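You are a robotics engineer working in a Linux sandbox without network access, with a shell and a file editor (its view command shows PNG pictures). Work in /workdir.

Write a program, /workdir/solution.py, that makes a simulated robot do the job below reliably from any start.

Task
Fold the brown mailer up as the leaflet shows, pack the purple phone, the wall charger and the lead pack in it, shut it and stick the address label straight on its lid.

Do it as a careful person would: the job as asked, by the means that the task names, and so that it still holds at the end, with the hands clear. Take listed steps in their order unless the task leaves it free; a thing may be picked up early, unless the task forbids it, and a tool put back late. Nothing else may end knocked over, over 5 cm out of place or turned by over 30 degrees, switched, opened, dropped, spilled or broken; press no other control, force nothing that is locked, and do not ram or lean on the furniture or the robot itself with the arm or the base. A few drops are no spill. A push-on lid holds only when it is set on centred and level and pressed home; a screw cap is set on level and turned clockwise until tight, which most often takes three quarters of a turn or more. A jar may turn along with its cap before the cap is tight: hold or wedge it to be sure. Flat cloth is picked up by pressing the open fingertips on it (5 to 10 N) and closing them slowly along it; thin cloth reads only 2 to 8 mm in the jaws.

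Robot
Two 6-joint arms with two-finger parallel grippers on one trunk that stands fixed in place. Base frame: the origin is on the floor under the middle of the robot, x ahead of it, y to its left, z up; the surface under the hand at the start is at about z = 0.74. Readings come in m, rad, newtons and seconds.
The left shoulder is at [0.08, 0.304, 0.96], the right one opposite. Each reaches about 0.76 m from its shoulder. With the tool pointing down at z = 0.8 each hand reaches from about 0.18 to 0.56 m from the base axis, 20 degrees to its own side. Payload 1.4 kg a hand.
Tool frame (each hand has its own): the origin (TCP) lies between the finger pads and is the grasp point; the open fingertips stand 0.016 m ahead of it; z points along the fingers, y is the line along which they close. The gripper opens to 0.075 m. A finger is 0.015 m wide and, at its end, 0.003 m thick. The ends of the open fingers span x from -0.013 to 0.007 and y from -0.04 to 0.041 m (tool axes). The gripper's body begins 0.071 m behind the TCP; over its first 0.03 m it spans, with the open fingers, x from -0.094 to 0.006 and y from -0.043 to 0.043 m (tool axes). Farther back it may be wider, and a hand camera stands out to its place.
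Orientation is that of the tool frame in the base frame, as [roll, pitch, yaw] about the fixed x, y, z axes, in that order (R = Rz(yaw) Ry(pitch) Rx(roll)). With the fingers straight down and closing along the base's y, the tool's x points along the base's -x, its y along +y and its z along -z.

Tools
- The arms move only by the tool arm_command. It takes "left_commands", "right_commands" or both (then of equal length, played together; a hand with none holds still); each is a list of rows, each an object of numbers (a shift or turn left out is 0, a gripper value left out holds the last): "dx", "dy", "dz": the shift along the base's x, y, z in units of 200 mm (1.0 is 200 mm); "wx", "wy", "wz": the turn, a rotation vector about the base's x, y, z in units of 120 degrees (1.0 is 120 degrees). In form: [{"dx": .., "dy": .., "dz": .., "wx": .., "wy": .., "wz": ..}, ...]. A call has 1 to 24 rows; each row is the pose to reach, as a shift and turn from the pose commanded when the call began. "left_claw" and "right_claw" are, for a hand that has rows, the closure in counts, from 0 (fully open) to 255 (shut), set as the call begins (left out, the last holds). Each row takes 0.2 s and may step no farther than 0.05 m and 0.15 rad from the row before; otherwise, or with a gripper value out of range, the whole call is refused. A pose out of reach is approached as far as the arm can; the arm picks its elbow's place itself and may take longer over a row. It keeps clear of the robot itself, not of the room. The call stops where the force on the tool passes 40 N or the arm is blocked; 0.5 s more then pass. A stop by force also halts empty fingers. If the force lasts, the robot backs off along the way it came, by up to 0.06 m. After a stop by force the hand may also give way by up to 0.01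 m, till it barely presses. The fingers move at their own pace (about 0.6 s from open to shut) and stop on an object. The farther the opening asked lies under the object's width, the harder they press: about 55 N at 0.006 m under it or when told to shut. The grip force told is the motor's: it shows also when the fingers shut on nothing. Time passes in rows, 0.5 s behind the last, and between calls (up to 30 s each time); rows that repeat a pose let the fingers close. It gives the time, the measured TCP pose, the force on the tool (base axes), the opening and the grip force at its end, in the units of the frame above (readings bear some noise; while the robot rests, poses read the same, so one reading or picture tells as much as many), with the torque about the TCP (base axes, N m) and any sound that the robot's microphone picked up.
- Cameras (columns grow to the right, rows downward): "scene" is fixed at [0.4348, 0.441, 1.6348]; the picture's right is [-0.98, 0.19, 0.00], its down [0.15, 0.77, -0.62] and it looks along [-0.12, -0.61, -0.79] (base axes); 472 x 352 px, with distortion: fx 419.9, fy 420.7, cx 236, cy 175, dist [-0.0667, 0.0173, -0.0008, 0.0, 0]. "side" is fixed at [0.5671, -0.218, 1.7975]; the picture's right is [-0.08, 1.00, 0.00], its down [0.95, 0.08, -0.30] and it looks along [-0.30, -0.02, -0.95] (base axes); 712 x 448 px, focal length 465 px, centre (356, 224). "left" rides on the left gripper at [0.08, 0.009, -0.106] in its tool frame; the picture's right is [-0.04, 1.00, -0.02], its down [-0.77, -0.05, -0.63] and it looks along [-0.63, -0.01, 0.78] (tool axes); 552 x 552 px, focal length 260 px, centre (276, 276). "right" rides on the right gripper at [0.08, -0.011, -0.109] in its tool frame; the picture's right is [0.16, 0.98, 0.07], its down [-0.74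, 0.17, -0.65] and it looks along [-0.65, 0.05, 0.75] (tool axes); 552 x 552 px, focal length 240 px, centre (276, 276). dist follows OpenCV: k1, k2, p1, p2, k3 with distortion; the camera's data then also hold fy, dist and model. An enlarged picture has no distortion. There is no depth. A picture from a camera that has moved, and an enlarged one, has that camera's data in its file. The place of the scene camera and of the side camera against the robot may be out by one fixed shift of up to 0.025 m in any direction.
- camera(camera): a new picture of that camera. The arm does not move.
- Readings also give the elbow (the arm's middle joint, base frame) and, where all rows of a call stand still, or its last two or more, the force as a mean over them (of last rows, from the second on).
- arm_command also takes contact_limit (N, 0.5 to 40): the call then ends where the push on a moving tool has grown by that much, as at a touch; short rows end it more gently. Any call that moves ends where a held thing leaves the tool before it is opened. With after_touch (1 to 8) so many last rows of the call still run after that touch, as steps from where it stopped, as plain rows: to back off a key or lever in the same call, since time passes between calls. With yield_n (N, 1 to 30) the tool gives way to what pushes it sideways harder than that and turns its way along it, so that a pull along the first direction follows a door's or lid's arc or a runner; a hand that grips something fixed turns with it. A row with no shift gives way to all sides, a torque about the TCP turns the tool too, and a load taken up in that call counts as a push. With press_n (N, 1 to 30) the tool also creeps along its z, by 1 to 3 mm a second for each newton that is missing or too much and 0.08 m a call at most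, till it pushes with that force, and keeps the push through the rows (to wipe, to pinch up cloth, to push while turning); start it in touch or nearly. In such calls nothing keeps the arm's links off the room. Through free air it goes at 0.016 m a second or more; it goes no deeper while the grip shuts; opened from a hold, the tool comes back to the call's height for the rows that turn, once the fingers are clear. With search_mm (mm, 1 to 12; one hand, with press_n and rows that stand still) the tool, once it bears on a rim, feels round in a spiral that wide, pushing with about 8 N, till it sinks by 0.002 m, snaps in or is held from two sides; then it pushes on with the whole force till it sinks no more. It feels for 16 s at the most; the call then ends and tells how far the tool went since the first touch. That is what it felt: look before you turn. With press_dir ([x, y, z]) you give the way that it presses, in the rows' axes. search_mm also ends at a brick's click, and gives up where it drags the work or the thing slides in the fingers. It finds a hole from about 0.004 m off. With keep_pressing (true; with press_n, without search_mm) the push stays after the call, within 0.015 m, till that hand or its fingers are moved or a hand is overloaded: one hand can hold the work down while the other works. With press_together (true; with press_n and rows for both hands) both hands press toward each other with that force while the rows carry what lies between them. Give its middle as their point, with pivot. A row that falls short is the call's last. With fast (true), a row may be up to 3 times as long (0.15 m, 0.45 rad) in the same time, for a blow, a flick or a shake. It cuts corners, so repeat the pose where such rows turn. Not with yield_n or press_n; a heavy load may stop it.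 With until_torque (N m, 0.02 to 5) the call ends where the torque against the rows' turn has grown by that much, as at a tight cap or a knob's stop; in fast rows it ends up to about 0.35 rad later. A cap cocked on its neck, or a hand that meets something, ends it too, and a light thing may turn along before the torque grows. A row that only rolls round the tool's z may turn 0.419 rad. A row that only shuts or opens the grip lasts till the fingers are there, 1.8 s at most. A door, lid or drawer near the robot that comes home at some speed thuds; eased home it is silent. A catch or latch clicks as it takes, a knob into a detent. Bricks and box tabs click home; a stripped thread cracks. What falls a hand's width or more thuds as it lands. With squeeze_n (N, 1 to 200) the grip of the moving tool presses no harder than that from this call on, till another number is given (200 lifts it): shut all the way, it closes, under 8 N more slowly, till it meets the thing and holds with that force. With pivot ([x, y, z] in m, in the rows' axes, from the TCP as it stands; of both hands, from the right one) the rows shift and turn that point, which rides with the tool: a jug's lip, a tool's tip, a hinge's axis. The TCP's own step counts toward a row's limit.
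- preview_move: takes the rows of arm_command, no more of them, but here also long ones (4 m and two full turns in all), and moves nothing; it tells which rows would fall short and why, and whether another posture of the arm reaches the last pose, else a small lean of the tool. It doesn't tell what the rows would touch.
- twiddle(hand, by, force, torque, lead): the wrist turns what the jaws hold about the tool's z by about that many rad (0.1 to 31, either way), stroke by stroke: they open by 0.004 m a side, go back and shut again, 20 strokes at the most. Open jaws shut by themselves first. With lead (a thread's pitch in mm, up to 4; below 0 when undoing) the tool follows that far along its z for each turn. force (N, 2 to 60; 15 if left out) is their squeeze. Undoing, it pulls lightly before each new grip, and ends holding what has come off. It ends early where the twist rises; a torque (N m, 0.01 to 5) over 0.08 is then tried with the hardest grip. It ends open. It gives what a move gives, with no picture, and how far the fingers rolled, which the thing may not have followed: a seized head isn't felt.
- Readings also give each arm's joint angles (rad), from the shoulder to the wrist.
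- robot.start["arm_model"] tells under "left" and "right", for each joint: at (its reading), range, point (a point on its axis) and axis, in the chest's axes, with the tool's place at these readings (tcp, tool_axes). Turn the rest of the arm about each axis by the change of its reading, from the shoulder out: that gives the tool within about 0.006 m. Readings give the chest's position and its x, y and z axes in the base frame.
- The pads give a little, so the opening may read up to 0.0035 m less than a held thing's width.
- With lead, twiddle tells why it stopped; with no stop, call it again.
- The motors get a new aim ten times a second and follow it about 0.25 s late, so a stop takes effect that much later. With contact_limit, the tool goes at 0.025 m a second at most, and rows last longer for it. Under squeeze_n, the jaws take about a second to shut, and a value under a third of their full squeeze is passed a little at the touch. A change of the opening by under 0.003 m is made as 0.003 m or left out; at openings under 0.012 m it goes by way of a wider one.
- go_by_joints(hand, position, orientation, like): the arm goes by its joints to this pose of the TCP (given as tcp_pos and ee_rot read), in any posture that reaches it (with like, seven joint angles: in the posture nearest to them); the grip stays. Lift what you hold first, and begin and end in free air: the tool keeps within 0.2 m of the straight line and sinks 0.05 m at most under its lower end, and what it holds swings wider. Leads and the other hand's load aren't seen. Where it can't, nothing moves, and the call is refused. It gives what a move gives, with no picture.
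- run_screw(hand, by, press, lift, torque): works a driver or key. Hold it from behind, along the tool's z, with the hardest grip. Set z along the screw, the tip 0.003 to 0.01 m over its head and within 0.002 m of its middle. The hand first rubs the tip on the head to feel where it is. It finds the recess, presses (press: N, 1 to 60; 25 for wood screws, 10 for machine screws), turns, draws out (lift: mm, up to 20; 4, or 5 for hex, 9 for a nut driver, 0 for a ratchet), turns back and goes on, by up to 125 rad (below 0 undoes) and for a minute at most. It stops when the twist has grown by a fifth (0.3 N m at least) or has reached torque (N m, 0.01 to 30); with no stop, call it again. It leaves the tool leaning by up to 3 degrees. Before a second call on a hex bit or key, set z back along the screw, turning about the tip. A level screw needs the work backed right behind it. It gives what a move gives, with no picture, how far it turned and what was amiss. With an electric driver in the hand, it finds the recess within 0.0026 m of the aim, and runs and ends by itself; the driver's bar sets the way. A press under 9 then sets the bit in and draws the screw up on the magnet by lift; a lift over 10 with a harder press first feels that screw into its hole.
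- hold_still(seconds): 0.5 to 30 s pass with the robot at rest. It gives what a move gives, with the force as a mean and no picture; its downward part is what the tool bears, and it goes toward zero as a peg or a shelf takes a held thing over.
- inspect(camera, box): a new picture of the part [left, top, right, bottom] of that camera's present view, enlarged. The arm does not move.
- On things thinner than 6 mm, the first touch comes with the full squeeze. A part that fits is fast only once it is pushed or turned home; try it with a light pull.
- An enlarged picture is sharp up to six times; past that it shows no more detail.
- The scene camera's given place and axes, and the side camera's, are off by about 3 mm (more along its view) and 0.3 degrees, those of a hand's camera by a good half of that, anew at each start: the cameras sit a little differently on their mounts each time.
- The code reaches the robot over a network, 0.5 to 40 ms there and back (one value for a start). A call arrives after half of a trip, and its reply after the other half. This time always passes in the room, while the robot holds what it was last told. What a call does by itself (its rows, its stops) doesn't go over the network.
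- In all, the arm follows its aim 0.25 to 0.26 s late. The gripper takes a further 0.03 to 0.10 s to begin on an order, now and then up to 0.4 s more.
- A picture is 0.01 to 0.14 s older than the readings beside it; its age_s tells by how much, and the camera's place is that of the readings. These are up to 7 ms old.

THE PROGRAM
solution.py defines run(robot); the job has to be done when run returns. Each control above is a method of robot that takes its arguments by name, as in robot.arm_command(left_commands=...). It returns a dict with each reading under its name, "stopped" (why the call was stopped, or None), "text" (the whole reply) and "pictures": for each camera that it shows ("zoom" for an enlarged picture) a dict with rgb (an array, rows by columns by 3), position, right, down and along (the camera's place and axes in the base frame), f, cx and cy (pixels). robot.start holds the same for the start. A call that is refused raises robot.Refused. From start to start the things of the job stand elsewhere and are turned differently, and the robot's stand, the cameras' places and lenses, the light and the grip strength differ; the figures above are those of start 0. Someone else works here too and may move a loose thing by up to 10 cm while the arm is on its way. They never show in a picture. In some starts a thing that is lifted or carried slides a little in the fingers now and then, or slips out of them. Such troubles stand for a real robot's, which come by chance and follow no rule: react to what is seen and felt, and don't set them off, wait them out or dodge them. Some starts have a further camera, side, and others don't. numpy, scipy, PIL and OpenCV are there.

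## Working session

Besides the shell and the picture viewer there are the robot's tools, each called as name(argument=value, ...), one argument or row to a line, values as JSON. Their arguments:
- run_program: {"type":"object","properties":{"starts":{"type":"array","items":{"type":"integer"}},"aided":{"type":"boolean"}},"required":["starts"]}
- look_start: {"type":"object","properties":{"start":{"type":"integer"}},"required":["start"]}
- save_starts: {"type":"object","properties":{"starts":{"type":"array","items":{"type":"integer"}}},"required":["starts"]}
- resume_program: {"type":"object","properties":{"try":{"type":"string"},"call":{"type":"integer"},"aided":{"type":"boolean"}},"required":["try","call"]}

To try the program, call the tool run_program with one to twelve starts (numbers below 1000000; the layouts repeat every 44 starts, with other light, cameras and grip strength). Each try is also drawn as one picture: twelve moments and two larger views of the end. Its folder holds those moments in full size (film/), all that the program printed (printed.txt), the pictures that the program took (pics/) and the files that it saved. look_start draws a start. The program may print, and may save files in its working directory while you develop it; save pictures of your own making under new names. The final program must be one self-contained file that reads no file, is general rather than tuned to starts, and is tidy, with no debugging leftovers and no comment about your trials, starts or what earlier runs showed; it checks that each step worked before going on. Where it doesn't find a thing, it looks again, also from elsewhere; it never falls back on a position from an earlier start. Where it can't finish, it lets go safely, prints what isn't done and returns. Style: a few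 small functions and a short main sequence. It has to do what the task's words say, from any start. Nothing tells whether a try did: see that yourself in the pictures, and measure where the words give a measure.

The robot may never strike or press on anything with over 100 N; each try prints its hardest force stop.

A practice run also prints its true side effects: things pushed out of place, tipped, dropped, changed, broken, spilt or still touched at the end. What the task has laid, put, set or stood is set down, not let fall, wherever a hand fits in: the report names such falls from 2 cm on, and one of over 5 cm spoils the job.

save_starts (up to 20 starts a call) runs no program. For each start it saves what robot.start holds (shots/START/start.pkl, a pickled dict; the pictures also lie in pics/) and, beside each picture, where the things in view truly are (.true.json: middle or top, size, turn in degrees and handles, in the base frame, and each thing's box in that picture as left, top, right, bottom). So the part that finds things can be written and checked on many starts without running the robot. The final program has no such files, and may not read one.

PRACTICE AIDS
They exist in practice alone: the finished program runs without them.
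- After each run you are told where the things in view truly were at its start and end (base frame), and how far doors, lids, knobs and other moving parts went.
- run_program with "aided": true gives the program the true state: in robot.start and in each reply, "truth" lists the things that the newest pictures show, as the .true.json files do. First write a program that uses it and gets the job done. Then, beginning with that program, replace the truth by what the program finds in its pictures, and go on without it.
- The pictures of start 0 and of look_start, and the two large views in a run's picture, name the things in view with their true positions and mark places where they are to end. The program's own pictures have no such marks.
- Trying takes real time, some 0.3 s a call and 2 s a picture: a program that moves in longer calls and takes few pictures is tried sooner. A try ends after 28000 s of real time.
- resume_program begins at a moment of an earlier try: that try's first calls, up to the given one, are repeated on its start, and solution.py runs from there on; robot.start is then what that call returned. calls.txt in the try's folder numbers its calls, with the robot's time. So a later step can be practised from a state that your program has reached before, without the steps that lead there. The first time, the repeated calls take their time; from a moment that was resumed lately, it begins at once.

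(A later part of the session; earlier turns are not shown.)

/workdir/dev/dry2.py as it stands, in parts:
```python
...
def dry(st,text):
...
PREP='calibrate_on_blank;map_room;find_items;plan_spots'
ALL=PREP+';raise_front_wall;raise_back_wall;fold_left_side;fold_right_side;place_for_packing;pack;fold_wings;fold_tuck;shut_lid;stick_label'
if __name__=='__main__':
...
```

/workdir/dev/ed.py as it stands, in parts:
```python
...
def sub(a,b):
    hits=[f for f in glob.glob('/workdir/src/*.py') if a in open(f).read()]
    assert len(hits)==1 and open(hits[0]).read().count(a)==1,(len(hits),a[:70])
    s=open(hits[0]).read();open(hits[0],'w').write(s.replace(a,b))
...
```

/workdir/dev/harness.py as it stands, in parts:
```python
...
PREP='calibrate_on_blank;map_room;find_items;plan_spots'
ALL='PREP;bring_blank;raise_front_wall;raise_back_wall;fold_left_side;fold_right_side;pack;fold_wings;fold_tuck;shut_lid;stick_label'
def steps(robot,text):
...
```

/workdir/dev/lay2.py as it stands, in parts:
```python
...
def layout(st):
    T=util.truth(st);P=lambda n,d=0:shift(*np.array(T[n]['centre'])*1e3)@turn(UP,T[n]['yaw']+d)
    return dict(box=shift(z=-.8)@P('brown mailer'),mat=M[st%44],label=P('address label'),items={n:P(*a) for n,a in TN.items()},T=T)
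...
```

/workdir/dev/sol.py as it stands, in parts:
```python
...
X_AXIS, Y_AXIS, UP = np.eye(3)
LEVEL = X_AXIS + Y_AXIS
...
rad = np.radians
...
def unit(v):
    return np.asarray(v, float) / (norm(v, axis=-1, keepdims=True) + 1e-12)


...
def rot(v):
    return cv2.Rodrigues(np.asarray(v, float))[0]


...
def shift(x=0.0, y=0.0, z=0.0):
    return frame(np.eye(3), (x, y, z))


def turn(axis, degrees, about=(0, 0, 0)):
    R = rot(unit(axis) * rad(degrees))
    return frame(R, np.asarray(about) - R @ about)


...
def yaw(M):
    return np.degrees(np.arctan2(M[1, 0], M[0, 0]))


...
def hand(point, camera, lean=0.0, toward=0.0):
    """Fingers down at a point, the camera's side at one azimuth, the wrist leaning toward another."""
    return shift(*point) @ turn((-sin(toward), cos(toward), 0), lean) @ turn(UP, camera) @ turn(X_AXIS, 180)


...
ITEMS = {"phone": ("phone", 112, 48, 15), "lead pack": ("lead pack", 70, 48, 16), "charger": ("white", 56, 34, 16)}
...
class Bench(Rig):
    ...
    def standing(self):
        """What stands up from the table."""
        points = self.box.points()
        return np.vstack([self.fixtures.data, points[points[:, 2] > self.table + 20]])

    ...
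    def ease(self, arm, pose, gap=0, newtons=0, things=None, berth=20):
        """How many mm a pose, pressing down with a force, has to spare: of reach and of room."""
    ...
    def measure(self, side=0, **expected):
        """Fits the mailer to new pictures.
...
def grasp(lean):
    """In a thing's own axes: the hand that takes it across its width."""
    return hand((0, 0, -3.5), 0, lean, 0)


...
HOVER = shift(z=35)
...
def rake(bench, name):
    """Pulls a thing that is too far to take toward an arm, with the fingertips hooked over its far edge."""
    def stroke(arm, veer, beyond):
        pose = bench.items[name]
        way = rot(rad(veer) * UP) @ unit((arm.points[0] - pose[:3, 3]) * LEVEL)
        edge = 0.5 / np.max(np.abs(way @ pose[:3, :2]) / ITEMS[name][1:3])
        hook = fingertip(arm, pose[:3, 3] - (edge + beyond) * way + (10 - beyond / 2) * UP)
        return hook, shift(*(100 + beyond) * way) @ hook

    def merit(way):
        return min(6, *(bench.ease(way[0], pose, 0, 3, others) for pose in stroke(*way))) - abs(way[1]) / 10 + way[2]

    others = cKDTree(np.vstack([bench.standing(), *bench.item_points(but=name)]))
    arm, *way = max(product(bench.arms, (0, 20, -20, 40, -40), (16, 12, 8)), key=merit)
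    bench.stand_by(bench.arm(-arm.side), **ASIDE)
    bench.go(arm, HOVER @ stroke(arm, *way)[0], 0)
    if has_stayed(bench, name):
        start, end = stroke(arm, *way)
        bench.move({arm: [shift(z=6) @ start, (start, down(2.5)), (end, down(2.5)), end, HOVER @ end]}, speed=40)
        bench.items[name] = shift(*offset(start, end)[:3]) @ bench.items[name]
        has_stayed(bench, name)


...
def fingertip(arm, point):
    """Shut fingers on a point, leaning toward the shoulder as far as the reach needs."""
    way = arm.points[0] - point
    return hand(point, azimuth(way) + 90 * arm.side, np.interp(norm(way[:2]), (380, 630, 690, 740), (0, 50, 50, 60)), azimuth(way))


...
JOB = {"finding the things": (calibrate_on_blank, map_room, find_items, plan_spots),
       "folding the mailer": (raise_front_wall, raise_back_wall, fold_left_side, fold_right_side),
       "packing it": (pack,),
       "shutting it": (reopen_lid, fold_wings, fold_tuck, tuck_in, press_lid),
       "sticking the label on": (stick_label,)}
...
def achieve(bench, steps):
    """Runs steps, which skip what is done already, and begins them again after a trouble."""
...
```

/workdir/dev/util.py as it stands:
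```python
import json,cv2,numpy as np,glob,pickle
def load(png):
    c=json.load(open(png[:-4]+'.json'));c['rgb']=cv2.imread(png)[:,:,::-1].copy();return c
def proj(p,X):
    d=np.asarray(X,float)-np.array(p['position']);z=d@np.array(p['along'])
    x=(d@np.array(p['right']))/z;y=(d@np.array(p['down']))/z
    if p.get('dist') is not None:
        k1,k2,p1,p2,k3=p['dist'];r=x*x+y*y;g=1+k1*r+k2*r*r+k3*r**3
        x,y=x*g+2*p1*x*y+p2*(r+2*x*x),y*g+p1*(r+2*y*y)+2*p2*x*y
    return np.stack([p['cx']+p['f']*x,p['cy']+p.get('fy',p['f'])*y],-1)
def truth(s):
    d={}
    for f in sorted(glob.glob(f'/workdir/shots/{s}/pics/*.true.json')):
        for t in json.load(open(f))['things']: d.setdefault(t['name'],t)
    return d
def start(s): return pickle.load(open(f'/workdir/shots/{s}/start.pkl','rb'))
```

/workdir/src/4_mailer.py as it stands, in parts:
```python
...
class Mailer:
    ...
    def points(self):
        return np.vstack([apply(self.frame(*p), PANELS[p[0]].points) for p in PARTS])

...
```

```bash
cd /workdir && cat src/2_arms.py
```

```text
# ---------------------------------------------------------------- arms

JOINTS = [0, 1, 3, 4, 5, 6]
TIP = shift(z=16)
STIFFNESS = np.array([80, 80, 80, 10, 10, 10.0])
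FRICTION = np.array([7, 4, 6, 9, 10, 10]) * 1e-3
FRICTION_PER_NM = np.array([0, 1.85, 2, 10, 8, 0]) * 1e-3
DROOP = np.array([0, -3, -3, 0, 0, 0]) * 1e-3
FLEX = np.array([0, 1, 1, 5, 1, 0]) * 1e-3
BACKLASH = np.array([4, 1.2, 0.5, 0.9, 1.1, 1.2]) * 1e-3
LINK_MASS = np.array([1.4, 1.0, 0.45, 0.4, 0.7])
STRETCHED = np.array([0.005, 0.005, 0.55, 0.005, 0.005, 0.005])
PACE = np.array([1.6, 1.6, 1.2, 1, 1, 0.8])
BEAM = np.array([145, 440, 30])
NO_PUSH, NO_LOAD = np.zeros(3), np.zeros((0, 4))
# Ends of a call after which the move can go on: card that slips on a finger, or a pose that is all but reached.
HARMLESS = r"left the tool|short by 0\.0(0[0-6])? m and 0\.0([0-5]\d*)? rad"
# The hand as balls: x, y, z, radius.
FINGER = np.array([(x, r - 2, -h, r) for h, r, xs in ((3, 4, [0]), (20, 6, [0, -20]), (40, 8, [0, -20, -38]),
                                                      (66, 11, [-3, -28, -55, -82])) for x in xs])
PALM = np.array([(x, y, -89, 13) for x in (-84, -56, -28, -2) for y in (-35, 0, 35)]
                + [(-44, 0, z, 31) for z in (-120, -150, -182)]
                + [(10, 0, -122, 9), (45, 0, -122, 9), (84, 0, -126, 20)])


class Arm:
    """One arm. Poses are those of the point between the fingertips."""

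    def __init__(self, start, name):
        model = start["arm_model"][name]
        chest = np.array(start["chest position"])
        self.name = name
        self.side = 1 if name == "right" else -1
        self.zero = np.array(model["at"])[JOINTS]
        self.low, self.high = np.array(model["range"])[JOINTS].T
        self.points = (np.array(model["point"])[JOINTS] + chest) * 1e3
        self.axes = unit(np.array(model["axis"])[JOINTS])
        axes = Rotation.from_matrix(np.array(model["tool_axes"]).T).as_matrix()
        self.tool = frame(axes, (np.array(model["tcp"]) + chest) * 1e3) @ TIP
        self.offsets, self.mount = np.zeros(6), np.eye(4)
        self.read(start)
        self.sent, self.adrift = self.tcp, False
        self.aim = self.wanted = self.q
        self.way, self.push = np.zeros(6), NO_PUSH
        self.load, self.source = NO_LOAD, None

    def read(self, reply):
        R = Rotation.from_euler("xyz", reply[self.name + "_ee_rot"]).as_matrix()
        self.locate(frame(R, np.array(reply[self.name + "_tcp_pos"]) * 1e3))
        self.gap = reply[self.name + "_finger_gap"] * 1e3
        self.squeeze = reply[self.name + "_grasp_force"]

    def locate(self, tcp):
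        self.tcp, self.q = tcp, self.inverse(tcp @ TIP)[0]

    def chain(self, q):
        """The tip's pose by the joint angles, with each joint's axis and a point on it."""
        R, p, axes, points = np.eye(3), np.zeros(3), [], []
        for axis, point, angle in zip(self.axes, self.points, q - self.zero):
            axes.append(R @ axis)
            points.append(R @ point + p)
            R = R @ rot(axis * angle)
            p = points[-1] - R @ point
        return frame(R, p) @ self.tool, np.array(axes), np.array(points)

    def inverse(self, pose):
        """Joint angles for a tip pose, with the elbow up, and by how much it is out of reach."""
        wrist = apply(pose, (-44, 0, -182.3)) - (60, -300.1 * self.side, 960)
        heading = np.arctan2(wrist[1], wrist[0])
        axes = rot(-heading * UP) @ pose[:3, :3]
        pitch, swivel = np.arctan2(axes[0, 2], axes[2, 2]) % (2 * np.pi), -np.arcsin(np.clip(axes[1, 2], -1, 1))
        roll = (rot(pitch * Y_AXIS) @ rot(swivel * X_AXIS)).T @ axes[:, 0]
        out, up = norm(wrist[:2]) - 20 - 74 * np.sin(pitch), wrist[2] - 74 * np.cos(pitch)
        span = np.clip(np.hypot(out, up), 20, 510)
        elbow = np.arccos((span ** 2 - 264 ** 2 - 252.3 ** 2) / (2 * 264 * 252.3))
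        shoulder = np.arctan2(out, up) - np.arctan2(252.3 * np.sin(elbow), 264 + 252.3 * np.cos(elbow))
        elbow += 0.2404
        q = (self.side * heading, shoulder, elbow, pitch - shoulder - elbow,
             np.pi / 2 + self.side * swivel, self.side * np.arctan2(roll[1], roll[0]))
        return np.array(q), np.hypot(out, up) - 510

    def levers(self, q):
        """Torque on each joint for a force at the tip."""
        M, axes, points = self.chain(q)
        return np.cross(axes, M[:3, 3] - points) * 1e-3

    def weight(self, q):
        """Torque of the arm's own weight on each joint."""
        M, axes, p = self.chain(q)
        centres = np.array([*(p[1:4] + p[2:5]) / 2, p[5], apply(M, (-44, 0, -116))])
        borne = np.triu(np.tile(LINK_MASS, (6, 1)), -1)
        moments = borne @ centres - borne.sum(1)[:, None] * p
        return 9.81e-3 * (moments[:, 0] * axes[:, 1] - moments[:, 1] * axes[:, 0])

    def sag(self, q, way=0):
        """What load and play add to the motors' angles."""
        return FLEX * self.weight(q) - BACKLASH * way

    @property
    def links(self):
        return self.q + self.sag(self.q, np.clip((self.aim - self.q) / 0.008, -1, 1))

    def forward(self, links):
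        return self.mount @ self.chain(links + self.offsets)[0]

    @property
    def pose(self):
        return self.forward(self.links)

    @property
    def goal(self):
        return self.forward(self.wanted + self.sag(self.wanted))

    @property
    def force(self):
        """What the fingertips press with, by how far the joints fall short."""
        scale = 1 / (STIFFNESS * (FRICTION + FRICTION_PER_NM * np.abs(self.weight(self.q))))
        torque = STIFFNESS * (self.wanted - self.q)
        return self.push + np.linalg.lstsq(self.levers(self.q) * scale[:, None], torque * scale, rcond=None)[0]

    def solve(self, goal):
        """Motor angles for a true pose, and about how many mm of reach are to spare."""
        q, miss = self.inverse(inv(self.mount) @ goal)
        q = q - self.offsets - self.sag(q)
        return q, min(-miss, 200 * np.minimum(q - self.low, self.high - q).min())

    def posture(self, goal):
        """Motor angles for a true pose; at the end of its reach the hand gives up a little of its tilt."""
        def miss(angles):
            return offset(self.forward(angles + self.sag(angles)), goal) * np.repeat([1, 40], 3)

        q, spare = self.solve(goal)
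        if spare < 0:
            bounds = self.low + STRETCHED, self.high - 0.005
            q = least_squares(miss, np.clip(q, *bounds), bounds=bounds, method="dogbox", max_nfev=12).x
            require(norm(miss(q)) < 9, f"the {self.name} hand is {-spare:.0f} mm short of its goal")
        return q

    def balls(self, q, gap, as_read=False):
        """Centres and radii of balls that fill the hand and the arm: truly, or as the controller has them."""
        M, _, p = self.chain(q if as_read else q + self.offsets)
        finger = FINGER + (0, gap / 2, 0, 0)
        parts = np.vstack([finger, finger * (1, -1, 1, 1), PALM, self.load])
        centres = np.vstack([apply(M, parts[:, :3]), p[4], np.linspace(p[3], p[2], 6), np.linspace(p[2], p[1], 6)[1:4]])
        radii = np.r_[parts[:, 3], 42, 42, 32, 32, 36, 45, 50, 40, 36, 36]
        return centres if as_read else apply(self.mount, centres), radii

    def command(self, q, push):
        """The TCP pose to send so that the soft, sticky joints come to q and press with push."""
        levers = self.levers(q)
        torque = levers @ push
        self.way = np.clip(self.way + (q - self.wanted) / 0.002 + levers @ (push - self.push) / 0.2, -1, 1)
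        band = FRICTION + FRICTION_PER_NM * np.abs(self.weight(q) - torque) + BACKLASH
        aim = q + 0.9 * band * self.way + DROOP + torque / STIFFNESS
        self.wanted, self.push = q, push
        self.aim = np.clip(aim, self.low + 0.005, self.high - 0.005)
        return self.chain(self.aim)[0] @ inv(TIP)


def hand(point, camera, lean=0.0, toward=0.0):
    """Fingers down at a point, the camera's side at one azimuth, the wrist leaning toward another."""
    return shift(*point) @ turn((-sin(toward), cos(toward), 0), lean) @ turn(UP, camera) @ turn(X_AXIS, 180)


def down(newtons):
    return -newtons * UP


def off_body(points):
    """Distance from the beam that carries the arms, or from the post on it."""
    beam = norm(np.maximum(np.abs(points - (0, 0, 820)) - BEAM, 0), axis=1)
    return np.minimum(beam, norm(points[:, :2] + (60, 0), axis=1) - 70)


def curve(start, end, bows, step):
    """Joint angles along a smooth path that bows away from the straight one."""
    knots = np.linspace(start, end, 4) + np.vstack([np.zeros(6), bows, np.zeros(6)])
    count = 4 + int(norm(np.diff(knots, axis=0) * PACE, axis=1).sum() / step)
    t = (1 - np.cos(np.pi * np.arange(1, count + 1) / count)) / 2
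    return np.array([(1 - t) ** 3, 3 * t * (1 - t) ** 2, 3 * t * t * (1 - t), t ** 3]).T @ knots


def way_out(arm, clearance):
    """Joint angles along the short straight way that best backs a hand off what it is close to."""
    ends = [arm.solve(shift(*35 * unit(np.array(way))) @ arm.goal)[0] for way in product((-1, 0, 1), repeat=3) if any(way)]
    return max((np.linspace(arm.wanted, end, 4) for end in ends), key=lambda path: sum(map(clearance, path)))


class Rig:
    """Both arms, moved along joint paths."""

    def __init__(self, robot):
        self.robot = robot
        self.left, self.right = self.arms = [Arm(robot.start, name) for name in ("left", "right")]
        self.table = 740.0
        self.clicks = 0

    def arm(self, side):
        return self.arms[side > 0]

    def take(self, reply):
        self.clicks += reply["text"].count("click")
        for arm in self.arms:
            arm.read(reply)

    def restate(self, arm, tcp):
        """Sends the commanded pose outright: rows only count from the last one, which a stop changes."""
        arm.sent, angles = tcp, Rotation.from_matrix(tcp[:3, :3]).as_euler("xyz")
        with suppress(self.robot.Refused):
            self.take(self.robot.go_by_joints(hand=arm.name, position=list(tcp[:3, 3] / 1e3),
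                                              orientation=list(angles), like=list(np.insert(arm.q, 2, 0))))

    def send(self, poses, options):
        """One call with these TCP poses; returns how many were done, and why not all."""
        for arm in poses:
            steps = [offset(arm.sent, pose) / np.repeat([200, rad(120)], 3) for pose in poses[arm]]
            options[arm.name + "_commands"] = [dict(zip("dx dy dz wx wy wz".split(), s.tolist())) for s in steps]
        reply = self.robot.arm_command(fast=True, **options)
        self.take(reply)
        problem = reply["stopped"] or "".join(re.findall(".*out of reach.*", reply["text"]))
        done = int([*re.findall(r"row (\d+)", problem), len(steps)][0])
        for arm in self.arms:
            if "now the measured one" in reply["text"]:
                arm.sent, arm.adrift = arm.tcp, True
            elif arm in poses:
                arm.sent, arm.adrift = poses[arm][done - 1], arm.adrift or bool(problem)
                if problem and not re.search(HARMLESS, problem):
                    self.restate(arm, arm.tcp)
        return done - bool(reply["stopped"]), problem

    def play(self, paths, settle=1, gap=None, **options):
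        """Runs, for each arm, a list of (joint angles, push); the fingers go to the gap as it begins."""
        count = max(map(len, paths.values())) + settle
        for arm in paths:
            if gap is not None:
                options[arm.name + "_claw"] = int(round(255 * (1 - min(gap, 75) / 75)))
            if not arm.push.any():
                arm.way = np.clip(arm.way + (arm.wanted - arm.q) / 0.002, -1, 1)
        first, breaks = 0, 0
        while first < count:
            rows = range(first, min(first + 24, count))
            poses = {arm: [arm.command(*path[min(i, len(path) - 1)]) for i in rows] for arm, path in paths.items()}
            done, problem = self.send(poses, options)
            first, breaks = first + done, breaks + bool(problem)
            if problem and "left the tool" in problem:
                paths = {arm: paths.get(arm, [(arm.wanted, arm.push)]) for arm in self.arms}
            if breaks > 3 or problem and not re.search(HARMLESS, problem):
                for arm in self.arms:
                    if arm.adrift:
                        arm.wanted, arm.aim, arm.push = arm.q, arm.q, NO_PUSH
                raise Trouble(problem)

    def move(self, routes, speed=80.0, settle=1, **options):
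        """Straight lines through poses, or (pose, push) pairs; the arms keep in step."""
        paths = {arm: [] for arm in routes}
        last = {arm: (arm.goal, arm.push) for arm in routes}
        for i in range(max(map(len, routes.values()))):
            stops = {arm: route[min(i, len(route) - 1)] for arm, route in routes.items()}
            stops = {arm: stop if isinstance(stop, tuple) else (stop, NO_PUSH) for arm, stop in stops.items()}
            count = 1
            for arm, (pose, push) in stops.items():
                way = offset(last[arm][0], pose)
                joints = np.abs(arm.solve(pose)[0] - arm.solve(last[arm][0])[0]).max()
                count = max(count, max(norm(way[:3]), 80 * joints) / (0.2 * speed), norm(way[3:]) / 0.15,
                            norm(push - last[arm][1]) / 3)
            for (arm, (pose, push)), t in product(stops.items(), np.linspace(0, 1, int(np.ceil(count)) + 1)[1:]):
                paths[arm].append((arm.posture(between(last[arm][0], pose, t)), last[arm][1] * (1 - t) + push * t))
            last = stops
        self.play(paths, settle, **options)

    def grip(self, gap, *arms, settle=2, **options):
        self.play({arm: [(arm.wanted, arm.push)] for arm in arms}, settle, gap, **options)

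    def grip_card(self, *arms):
        self.grip(0, *arms)
        require(min(arm.gap for arm in arms) > 0.45, "the fingers missed the card")

    def room(self, arm, gap, obstacles):
        """A function that tells by how much a posture stays clear of everything."""
        things = cKDTree(obstacles)
        other = self.arm(-arm.side)
        others, widths = other.balls(other.q, other.gap)

        def clearance(q):
            if (q < arm.low - 0.04).any() or (q > arm.high + 0.04).any():
                return -100
            centres, radii = arm.balls(q, gap)
            arms = (norm(centres[:, None] - others, axis=2) - widths).min(1) - 15
            free = [things.query(centres)[0], centres[:, 2] - self.table, off_body(centres) - 20, arms]
            shoulder = norm(centres[:-9] - arm.points[1], axis=1) - radii[:-9] - 85
            return min((np.min(free, 0) - radii).min(), shoulder.min())
        return clearance

    def swing(self, arm, goal, obstacles, gap=None):
        """Through free air, by the joints and round whatever is in the way."""
        if arm.adrift:
            self.restate(arm, arm.sent)
            arm.adrift = False
        clearance = self.room(arm, max(arm.gap, gap or 0), obstacles)
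        lead = way_out(arm, clearance) if clearance(arm.wanted) < 18 else [arm.wanted]
        start, end = lead[-1], arm.posture(goal)
        ends = np.array([clearance(start), clearance(end)]) - 2
        random, least = np.random.default_rng(0), np.inf
        for spread in np.linspace(0, 1, 150):
            bows = spread * (random.normal(0, 0.8, (2, 6)) / PACE + (0, -0.5, -0.3, 0, 0, 0))
            path = curve(start, end, bows, 0.07)
            needed = np.minimum((ends + 40 * norm((path[:, None] - (start, end)) * PACE, axis=2)).min(1), 30)
            lack = max(need - clearance(q) for q, need in zip(path, needed))
            if lack < least:
                least, best = lack, bows
            if least <= 10 * spread:
                break
        require(least <= 25, f"the {arm.name} arm finds no free way")
        cramped = len(lead) > 1 and gap is not None and abs(gap - arm.gap) > 2
        self.play({arm: [(q, NO_PUSH) for q in (*lead[1:], *curve(start, end, best, 0.17))]}, 2, None if cramped else gap)
        require(apart(arm.pose, arm.goal) < 30, f"the {arm.name} arm is held up")
        if cramped:
            self.grip(gap, arm, settle=1)
```

```bash
cd /workdir && sed -i 's/place_for_packing;pack;fold_wings;fold_tuck;shut_lid/pack;fold_wings;fold_tuck;tuck_in;press_lid/' dev/dry2.py && sed -i 's/fold_tuck;shut_lid/fold_tuck;tuck_in;press_lid/' dev/harness.py && cat dev/dry2.py | cut -c1-240; cat dev/x1.py; grep -n -i "charger" runs/120_start406/printed.txt | head -12 | cut -c1-260
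```

```text
# kinematic dry run of the built program: ./py dev/dry2.py "steps" starts...
from lay2 import *
import sol,harness,traceback,time,io,contextlib,os
from harness import where
os.chdir('/tmp');seen={};N=[0,0]
def raised(b):P=b.box.points();return P[P[:,2]>b.table+10]
def warn(kind,val):
    k=kind+' '+where().split('/')[-1]
    seen[k]=min(val,seen.get(k,999))
def play(self,paths,settle=1,gap=None,**o):
    for a in paths:
        if gap is not None:a.gap=48 if o.get("squeeze_n") in (9,18) else max(gap,1)
    n=max(map(len,paths.values()));N[0]+=1;N[1]+=.2*(n+settle)+.5
    for i in sorted({*range(0,n,2),n-1}):
        for a,p in paths.items():
            a.command(*p[min(i,len(p)-1)]);a.q=a.wanted
        (c,r),(d,s)=[a.balls(a.q,a.gap) for a in self.arms];D=norm(c[:,None]-d,axis=2)-r[:,None]-s
        if D.min()<8:warn('HANDS',D.min())
        if min(D[-10:].min(),D[:,-10:].min())<20:warn('ARMS',min(D[-10:].min(),D[:,-10:].min()))
        for a in paths:
            c,r=a.balls(a.aim,a.gap);m=(off_body(c)-r).min()
            if m<16:warn('BEAM'+a.name[0],m)
            c,r=a.balls(a.q,a.gap);m=(self.fixtures.query(c)[0]-r).min()
            if m<2 and 'take_label' not in where():warn('FIX'+a.name[0],m)
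            if self.mat is None:
                m=(distance(c,block(FEET[self.st%44]@turn(Y_AXIS,15)@shift(z=160),0,420,320,step=25))-r).min()
                if m<35:warn('LEAF'+a.name[0],m)
            m=(c[:,2]-r-self.table)[20:38].min()
            if m<4:warn('TABLE'+a.name[0],m)
            if self.items and not any(w in where() for w in('carry','rake')):
                m=(distance(c,np.vstack(self.item_points()))-r).min()
                if m<2:warn('ITEM'+a.name[0],m)
            if self.box and any(w in where() for w in('carry','rake','take_label')) and len(raised(self)):
                m=(distance(c,raised(self))-r).min()
                if m<3:warn('BOX'+a.name[0],m)
    for a in paths:a.aim=a.q
    self.clicks+='click_in' in where()
Rig.play=play;Mailer.track=lambda s,v,t,g:setattr(s,'angles',g[0]) or 1;Cameras.views=lambda *a:[];harness.keep=lambda *a,**k:0
def shuffled(items,st):
    if st<44:return dict(items)
    r=np.random.default_rng(st);return {n:shift(*r.normal(0,5,2))@P@turn(UP,r.normal(0,10)) for n,P in items.items()}
def dry(st,text):
    l=layout(st%44);where_is=shuffled(l['items'],st);seen.clear();N[:]=0,0;ev=[]
    class Rb:start=util.start(st%44)
    b=Bench(Rb());b.st=st;b.needed=np.zeros((0,3));sol.find_mat=lambda *a:(1,l['mat']);sol.find_leaflet=lambda *a:np.vstack([block(FEET[st%44]@turn(Y_AXIS,15)@shift(z=160),0,420,320),block(FEET[st%44]@shift(55),110,450,0)]);sol.find_feeder=
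    for a in b.arms:a.mount=shift(*a.points[0])@nudge(np.r_[0,0,0,0,-.012,0])@shift(*-a.points[0])
    sol.sight_blank=lambda C,n,B:inv(l['box'])@C.pose(n);sol.calibrate=lambda C,s,B:(B,np.zeros(len(s)))
    def spot(b,v,n,*a):b.items[n]=where_is[n]=b.items.get(n,where_is[n]);return True
    sol.spot_item=spot;sol.spot_label=lambda b,a,*x,**k:(2,a);sol.from_above=lambda *a:np.ones(1);Cameras.look=lambda *a:0
    def note(n):
        f=ORIG.setdefault(n,getattr(sol,n))
        def g(*a):
            r=f(*a);where_is.update(b.items);ev.append(n[0] if n!='carry' else a[2].name[0].upper());return r
        g.__code__=g.__code__.replace(co_firstlineno=f.__code__.co_firstlineno);setattr(sol,n,g)
    for n in('rake','carry','slide_along'):note(n)
    for k,v in PATCH.items():setattr(sol,k,v)
    t=time.time();err=''
    try:
        for s in text.split(';'):
            name,*args=s.strip().split(' ',1);eval(f"{name}(b,{''.join(args)})",vars(sol),dict(b=b))
    except Trouble as e:
        f=[x for x in traceback.extract_tb(e.__traceback__) if x.lineno>harness.STEP0][-1];err=f'!{str(e)[:42]} @{f.name}{f.lineno-getattr(sol,f.name,fp).__code__.co_firstlineno}'
    except Exception:err=traceback.format_exc().replace('^','').replace('~','')[-250:]
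    b.err=err;print(st,''.join(ev),'; '.join(f'{k} {v:.0f}' for k,v in sorted(seen.items(),key=lambda i:i[1])[:4]),err,flush=True);return b
def quick(b):
    f=f'/tmp/spots{b.st%44}.pkl';b.box=Mailer(layout(b.st%44)['box']);b.table=b.box.pose[2,3];map_room(b);find_items(b)
    if not os.path.exists(f) or os.path.getmtime(f)<os.path.getmtime('/workdir/src/8_planning.py'):plan_spots(b);pickle.dump(b.spots,open(f,'wb'))
    b.spots=pickle.load(open(f,'rb'))
sol.quick=quick;_fp=sol.free_places
def fp(b,n,needed):b.needed=needed;return _fp(b,n,needed)
sol.free_places=fp
FEET=pickle.load(open("/workdir/dev/feet.pkl","rb"));ORIG={};PATCH={}
PREP='calibrate_on_blank;map_room;find_items;plan_spots'
ALL=PREP+';raise_front_wall;raise_back_wall;fold_left_side;fold_right_side;pack;fold_wings;fold_tuck;tuck_in;press_lid;stick_label'
if __name__=='__main__':
    text=sys.argv[1].replace('PREP',PREP).replace('ALL',ALL)
    from multiprocessing import Pool
    def one(st):b=dry(st,text);return b.err and draw(st%44,b.box,b.items,b.needed)
    with Pool(2) as p:sheet([i for i in p.map(one,[int(a) for a in sys.argv[2:]] or range(44),1) if len(i)] or [canvas()])
bench.box.pose=shift(380,29,bench.table)@turn(UP,-83)
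bench.measure(lid=41,tuck=59)
shut_lid(bench)
```

```bash
cd /workdir && cat > dev/x1.py <<'E'
bench.box.pose=shift(380,29,bench.table)@turn(UP,-83)
bench.measure(lid=41,tuck=59)
achieve(bench,JOB["shutting it"])
E
cut -c1-200 runs/120_start406/printed.txt | head -40; ./py - <<'E'
from lay2 import *
for st in range(44):
    l=layout(st)
    s=[f"{n} {P[0,3]:.0f},{P[1,3]:.0f},{yaw(P):.0f}" for n,P in l['items'].items() if P[0,3]<260]
    if s:print(st,s)
E
```

```text
10 ['charger 212,356,-58']
19 ['phone 239,296,-106']
21 ['phone 220,259,12']
25 ['phone 259,310,-168']
30 ['charger 250,412,158']
```

```bash
cd /workdir && cat > /tmp/t.py <<'E'
from dry2 import *
for st,name in ((10,'charger'),(21,'phone'),(19,'phone'),(30,'charger')):
    b=dry(st,'quick');things=cKDTree(b.standing())
    for d in (0,-10,-20):
      for gap in (75,58):
        out=[]
        for lean,arm,skew,angle in product((0,-10,10,-20,20,30,38),b.arms,(0,14,-14),(0,180)):
            P=shift(d)@b.items[name]@turn(UP,angle+skew)@grasp(lean)
            out.append((round(min(b.ease(arm,r@P,gap,0,things,32) for r in (HOVER,np.eye(4)))),arm.name[0],lean,skew,angle))
        out.sort(reverse=True)
        print(st,d,gap,out[:2],[o for o in out if o[3]==0][:2])
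E
./py /tmp/t.py; ./last 406 0 12 120 | cut -c1-220
```

```text
10   
10 0 75 [(4, 'l', -20, 14, 180), (-3, 'l', -20, 0, 180)] [(-3, 'l', -20, 0, 180), (-8, 'l', -10, 0, 180)]
10 0 58 [(5, 'l', -20, 0, 180), (4, 'l', -20, 14, 180)] [(5, 'l', -20, 0, 180), (-6, 'l', -10, 0, 180)]
10 -10 75 [(-5, 'l', -20, 14, 180), (-13, 'l', -20, 0, 180)] [(-13, 'l', -20, 0, 180), (-18, 'l', -10, 0, 180)]
10 -10 58 [(-3, 'l', -20, 14, 180), (-6, 'l', -20, 0, 180)] [(-6, 'l', -20, 0, 180), (-13, 'l', -10, 0, 180)]
10 -20 75 [(-15, 'l', -20, 14, 180), (-22, 'l', -10, 14, 180)] [(-23, 'l', -20, 0, 180), (-28, 'l', -10, 0, 180)]
10 -20 58 [(-9, 'l', -20, 14, 180), (-16, 'l', -20, 0, 180)] [(-16, 'l', -20, 0, 180), (-21, 'l', -10, 0, 180)]
21   
21 0 75 [(3, 'l', -20, 14, 180), (1, 'l', -20, 0, 180)] [(1, 'l', -20, 0, 180), (-22, 'l', -10, 0, 180)]
21 0 58 [(3, 'l', -20, 14, 180), (1, 'l', -20, 0, 180)] [(1, 'l', -20, 0, 180), (-22, 'l', -10, 0, 180)]
21 -10 75 [(-4, 'l', -20, 14, 180), (-6, 'l', -20, 0, 180)] [(-6, 'l', -20, 0, 180), (-26, 'l', -10, 0, 180)]
21 -10 58 [(-4, 'l', -20, 14, 180), (-6, 'l', -20, 0, 180)] [(-6, 'l', -20, 0, 180), (-26, 'l', -10, 0, 180)]
21 -20 75 [(-11, 'l', -20, 14, 180), (-12, 'l', -20, 0, 180)] [(-12, 'l', -20, 0, 180), (-26, 'l', -10, 0, 180)]
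21 -20 58 [(-11, 'l', -20, 14, 180), (-12, 'l', -20, 0, 180)] [(-12, 'l', -20, 0, 180), (-26, 'l', -10, 0, 180)]
19   
19 0 75 [(23, 'l', -20, -14, 0), (18, 'l', -10, -14, 0)] [(13, 'l', -20, 0, 0), (10, 'l', -10, 0, 0)]
19 0 58 [(30, 'l', -20, -14, 0), (24, 'l', -10, -14, 0)] [(21, 'l', -20, 0, 0), (19, 'l', -10, 0, 0)]
19 -10 75 [(13, 'l', -20, -14, 0), (8, 'l', -10, -14, 0)] [(3, 'l', -20, 0, 0), (0, 'l', -10, 0, 0)]
19 -10 58 [(20, 'l', -20, -14, 0), (15, 'l', -10, -14, 0)] [(11, 'l', -20, 0, 0), (9, 'l', -10, 0, 0)]
19 -20 75 [(3, 'l', -20, -14, 0), (-2, 'l', -10, -14, 0)] [(-7, 'l', -20, 0, 0), (-10, 'l', -10, 0, 0)]
19 -20 58 [(10, 'l', -20, -14, 0), (5, 'l', -10, -14, 0)] [(1, 'l', -20, 0, 0), (-2, 'l', -10, 0, 0)]
30   
30 0 75 [(39, 'l', -20, -14, 0), (36, 'l', -20, 0, 0)] [(36, 'l', -20, 0, 0), (12, 'l', -10, 0, 0)]
30 0 58 [(39, 'l', -20, -14, 0), (36, 'l', -20, 0, 0)] [(36, 'l', -20, 0, 0), (12, 'l', -10, 0, 0)]
30 -10 75 [(31, 'l', -20, -14, 0), (27, 'l', -20, 0, 0)] [(27, 'l', -20, 0, 0), (5, 'l', -10, 0, 0)]
30 -10 58 [(31, 'l', -20, -14, 0), (27, 'l', -20, 0, 0)] [(27, 'l', -20, 0, 0), (5, 'l', -10, 0, 0)]
30 -20 75 [(23, 'l', -20, -14, 0), (20, 'l', -20, 0, 0)] [(20, 'l', -20, 0, 0), (-2, 'l', -10, 0, 0)]
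30 -20 58 [(23, 'l', -20, -14, 0), (20, 'l', -20, 0, 0)] [(20, 'l', -20, 0, 0), (-2, 'l', -10, 0, 0)]
cal 18 0.8 1.4 W [-3. 4.7 3.8]
== #48 calibrate_on_blank t89 [317 80 -48] 
```

```bash
cd /workdir && cat > /tmp/t.py <<'E'
from dry2 import *
b=dry(1,'quick');things=cKDTree(np.array([[900,0,0.]]))
a=b.left
for x in (160,175,190):
  for y in (0,120,260,356,420):
    print(x,y,[(cam,lean,round(min(b.ease(a,r@hand((x,y,b.table+3),cam,lean,0),0,3,things,30) for r in (HOVER,np.eye(4),shift(60))))) for cam in (90,-90) for lean in (20,30,40)])
E
./py /tmp/t.py
```

```text
1   
160 0 [(90, 20, -30), (90, 30, -14), (90, 40, -11), (-90, 20, -97), (-90, 30, -74), (-90, 40, -48)]
160 120 [(90, 20, -29), (90, 30, -13), (90, 40, -10), (-90, 20, -35), (-90, 30, -17), (-90, 40, -11)]
160 260 [(90, 20, -28), (90, 30, -11), (90, 40, -7), (-90, 20, -27), (-90, 30, -11), (-90, 40, -7)]
160 356 [(90, 20, -28), (90, 30, -11), (90, 40, -8), (-90, 20, -28), (-90, 30, -11), (-90, 40, -7)]
160 420 [(90, 20, -29), (90, 30, -13), (90, 40, -10), (-90, 20, -28), (-90, 30, -12), (-90, 40, -9)]
175 0 [(90, 20, -15), (90, 30, 1), (90, 40, 3), (-90, 20, -89), (-90, 30, -66), (-90, 40, -42)]
175 120 [(90, 20, -14), (90, 30, 2), (90, 40, 5), (-90, 20, -27), (-90, 30, -6), (-90, 40, 3)]
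175 260 [(90, 20, -13), (90, 30, 4), (90, 40, 7), (-90, 20, -12), (-90, 30, 4), (-90, 40, 7)]
175 356 [(90, 20, -13), (90, 30, 3), (90, 40, 6), (-90, 20, -13), (-90, 30, 4), (-90, 40, 7)]
175 420 [(90, 20, -14), (90, 30, 2), (90, 40, 5), (-90, 20, -13), (-90, 30, 3), (-90, 40, 6)]
190 0 [(90, 20, 0), (90, 30, 16), (90, 40, 18), (-90, 20, -81), (-90, 30, -59), (-90, 40, -36)]
190 120 [(90, 20, 1), (90, 30, 17), (90, 40, 19), (-90, 20, -19), (-90, 30, 0), (-90, 40, 18)]
190 260 [(90, 20, 2), (90, 30, 19), (90, 40, 21), (-90, 20, 2), (-90, 30, 18), (-90, 40, 21)]
190 356 [(90, 20, 2), (90, 30, 18), (90, 40, 21), (-90, 20, 2), (-90, 30, 18), (-90, 40, 21)]
190 420 [(90, 20, 1), (90, 30, 17), (90, 40, 19), (-90, 20, 2), (-90, 30, 18), (-90, 40, 20)]
```

```bash
cd /workdir && ./py - <<'E'
from ed import *
sub('''    """Pulls a thing that is too far to take toward an arm, with the fingertips hooked over its far edge."""
    def stroke(arm, veer, beyond):
        pose = bench.items[name]
        way = rot(rad(veer) * UP) @ unit((arm.points[0] - pose[:3, 3]) * LEVEL)
        edge = 0.5 / np.max(np.abs(way @ pose[:3, :2]) / ITEMS[name][1:3])
        hook = fingertip(arm, pose[:3, 3] - (edge + beyond) * way + (10 - beyond / 2) * UP)
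        return hook, shift(*(100 + beyond) * way) @ hook
''','''    """Draws a thing that lies too far or too near to be taken, with the fingertips hooked over its edge."""
    def stroke(arm, veer, beyond):
        pose = bench.items[name]
        way = rot(rad(veer) * UP) @ (X_AXIS if near else unit((arm.points[0] - pose[:3, 3]) * LEVEL))
        edge = 0.5 / np.max(np.abs(way @ pose[:3, :2]) / ITEMS[name][1:3])
        point = pose[:3, 3] - (edge + beyond) * way + (10 - beyond / 2) * UP
        hook = hand(point, -90 * arm.side, 33) if near else fingertip(arm, point)
        return hook, shift(*((55 if near else 100) + beyond) * way) @ hook
''')
sub('''        return min(6, *(bench.ease(way[0], pose, 0, 3, others) for pose in stroke(*way))) - abs(way[1]) / 10 + way[2]

''','''        return min(6, *(bench.ease(way[0], pose, 0, 3, others, 28) for pose in stroke(*way))) - abs(way[1]) / 10 + way[2]

    near = bench.items[name][0, 3] < 290
''')
E
./build; cat > /tmp/t.py <<'E'
from dry2 import *
import dry2
for d in (-8,-20):
    dry2.shuffled=lambda items,st:{n:shift(d)@P for n,P in items.items()}
    for st in (10,21,19):
        dry(st,'quick;bring_blank')
E
time ./py /tmp/t.py; ./do "EXP 'x1'"; echo "120_start421 trouble" > dev/force
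```

```text
10 sLL  
21 rLRLsR  
19 sLL  
10 sL  
21 rLRRsR  
19 LsL  
real	0m33.218s
user	0m33.111s
sys	0m0.104s
```

resume_program(
  try="120_start421",
  call=850,
  aided=true,
)

```text
start 421: the program ran to its end; ended at 1434 s after 104 calls; force stops 0; side effects: none; picture: runs/123_start421/film.png
truly, at the start (base frame, m): brown mailer middle [0.416, 0.07, 0.741], turned 99.0 degrees; purple phone middle [0.259, 0.31, 0.748], turned 102.0 degrees; brown mailer inside top [0.412, 0.069, 0.742], turned 99.0 degrees; wall charger middle [0.274, 0.222, 0.748], turned -39.0 degrees; lead pack middle [0.522, 0.292, 0.748], turned 155.0 degrees; address label middle [0.4, -0.265, 0.815], turned -104.0 degrees; brown mailer right inner wall middle [0.387, 0.256, 0.741], turned to 0.0 degrees (shut 90.0, open 0.0); brown mailer right wall top middle [0.392, 0.223, 0.741], turned to 0.0 degrees (shut 90.0, open 0.0); brown mailer left lid wing middle [0.261, -0.062, 0.741], turned to 0.0 degrees (shut 90.0, open 0.0); brown mailer right outer wall middle [0.397, 0.19, 0.741], turned to -0.0 degrees (shut 90.0, open 0.0); brown mailer right back ear middle [0.314, 0.168, 0.741], turned to 0.0 degrees (shut 90.0, open 0.0); brown mailer lid middle [0.246, 0.043, 0.741], turned to -0.0 degrees (shut 90.0, open 0.0); brown mailer left back ear middle [0.35, -0.055, 0.741], turned to 0.0 degrees (shut 90.0, open 0.0); brown mailer back wall middle [0.33, 0.056, 0.741], turned to -0.0 degrees (shut 90.0, open 0.0); brown mailer tuck flap middle [0.164, 0.03, 0.741], turned to -0.0 degrees (shut 90.0, open 0.0); brown mailer right front ear middle [0.483, 0.195, 0.741], turned to -0.0 degrees (shut 90.0, open 0.0)
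truly, at the end (base frame, m): brown mailer middle [0.404, -0.002, 0.741], turned -89.0 degrees; address label middle [0.4, -0.265, 0.815], turned -104.0 degrees; brown mailer left wall top middle [0.403, 0.087, 0.803], turned to 90.5 degrees (shut 90.0, open 0.0); brown mailer lid middle [0.405, -0.002, 0.801], turned to 90.9 degrees (shut 90.0, open 0.0); brown mailer left lid wing middle [0.403, 0.078, 0.778], turned to 96.1 degrees (shut 90.0, open 0.0); brown mailer left outer wall middle [0.403, 0.089, 0.772], turned to 89.6 degrees (shut 90.0, open 0.0); brown mailer left inner wall middle [0.403, 0.084, 0.773], turned to 89.4 degrees (shut 90.0, open 0.0); brown mailer tuck flap middle [0.35, -0.003, 0.772], turned to 88.7 degrees (shut 90.0, open 0.0); brown mailer front wall middle [0.348, -0.003, 0.772], turned to 89.4 degrees (shut 90.0, open 0.0); brown mailer back wall middle [0.46, -0.001, 0.772], turned to 90.9 degrees (shut 90.0, open 0.0); brown mailer right wall top middle [0.406, -0.091, 0.803], turned to 87.1 degrees (shut 90.0, open 0.0); brown mailer right inner wall middle [0.406, -0.088, 0.773], turned to 92.7 degrees (shut 90.0, open 0.0); brown mailer right outer wall middle [0.406, -0.093, 0.772], turned to 89.6 degrees (shut 90.0, open 0.0); leaflet middle [0.741, 0.093, 0.873], turned -82.0 degrees; label feeder middle [0.439, -0.275, 0.778], turned -104.0 degrees
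truly, parts that move: brown mailer right inner wall turns from 90 (shut) to 0 (open) degrees: 0 at the start, 0 to 92.8 on the way, 92.7 at the end; brown mailer right wall top turns from 90 (shut) to 0 (open) degrees: 0 at the start, 0 to 87.2 on the way, 87.1 at the end; brown mailer left lid wing turns from 90 (shut) to 0 (open) degrees: 0 at the start, 0 to 96.2 on the way, 96.1 at the end; brown mailer right outer wall turns from 90 (shut) to 0 (open) degrees: -0 at the start, -0 to 89.6 on the way, 89.6 at the end; brown mailer right back ear turns from 90 (shut) to 0 (open) degrees: 0 at the start, 0 to 0 on the way, 0 at the end; brown mailer lid turns from 90 (shut) to 0 (open) degrees: -0 at the start, -35.3 to 90.9 on the way, 90.9 at the end; brown mailer left back ear turns from 90 (shut) to 0 (open) degrees: 0 at the start, 0 to 89.5 on the way, 89.5 at the end; brown mailer back wall turns from 90 (shut) to 0 (open) degrees: -0 at the start, -0 to 91.2 on the way, 90.9 at the end
```

```bash
cd /workdir && rm -f dev/force && ./do JOBS && cp -r src old/src_124 && cat sum last | cut -c1-200
```

```text
#!/bin/bash
/workdir/last | sed -E 's/(raise_fron|raise_back|fold_left_|fold_right|place_for_|fold_wings|fold_tuck|shut_lid|stick_labe)#/\1~/g; s/raise_fron~/F/g; s/raise_back~/B/g; s/fold_left_~/L/g; s/fold_righ
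#!/bin/bash
# usage: ./last            summary of the newest run(s);  ./last START FROM TO [runno]  all lines of calls FROM..TO
n=$(ls -d /workdir/runs/* | tail -1 | sed 's/_start.*//'); [ -n "$4" ] && n=/workdir/runs/$4
if [ -z "$1" ]; then for d in ${n}_*; do echo "## ${d##*/}: $(grep '^==' $d/log.txt | awk '{printf "%s%s ",substr($3,1,10),$2}' | sed 's/calibrate_.*plan_spots/prep/')"; grep -vE '^(#|==|cal|resumed)|
else awk -v a=$2 -v b=$3 '/^#/{c=substr($1,2)+0} c>=a&&c<=b' ${n}_start$1*/log.txt | grep -v ' moved [pwl]' | sed -E 's,^(#[0-9]+) [a-z_]*/,\1 ,; s/ +/ /g; s/; the commanded pose.*//' | cut -c1-170; f
```

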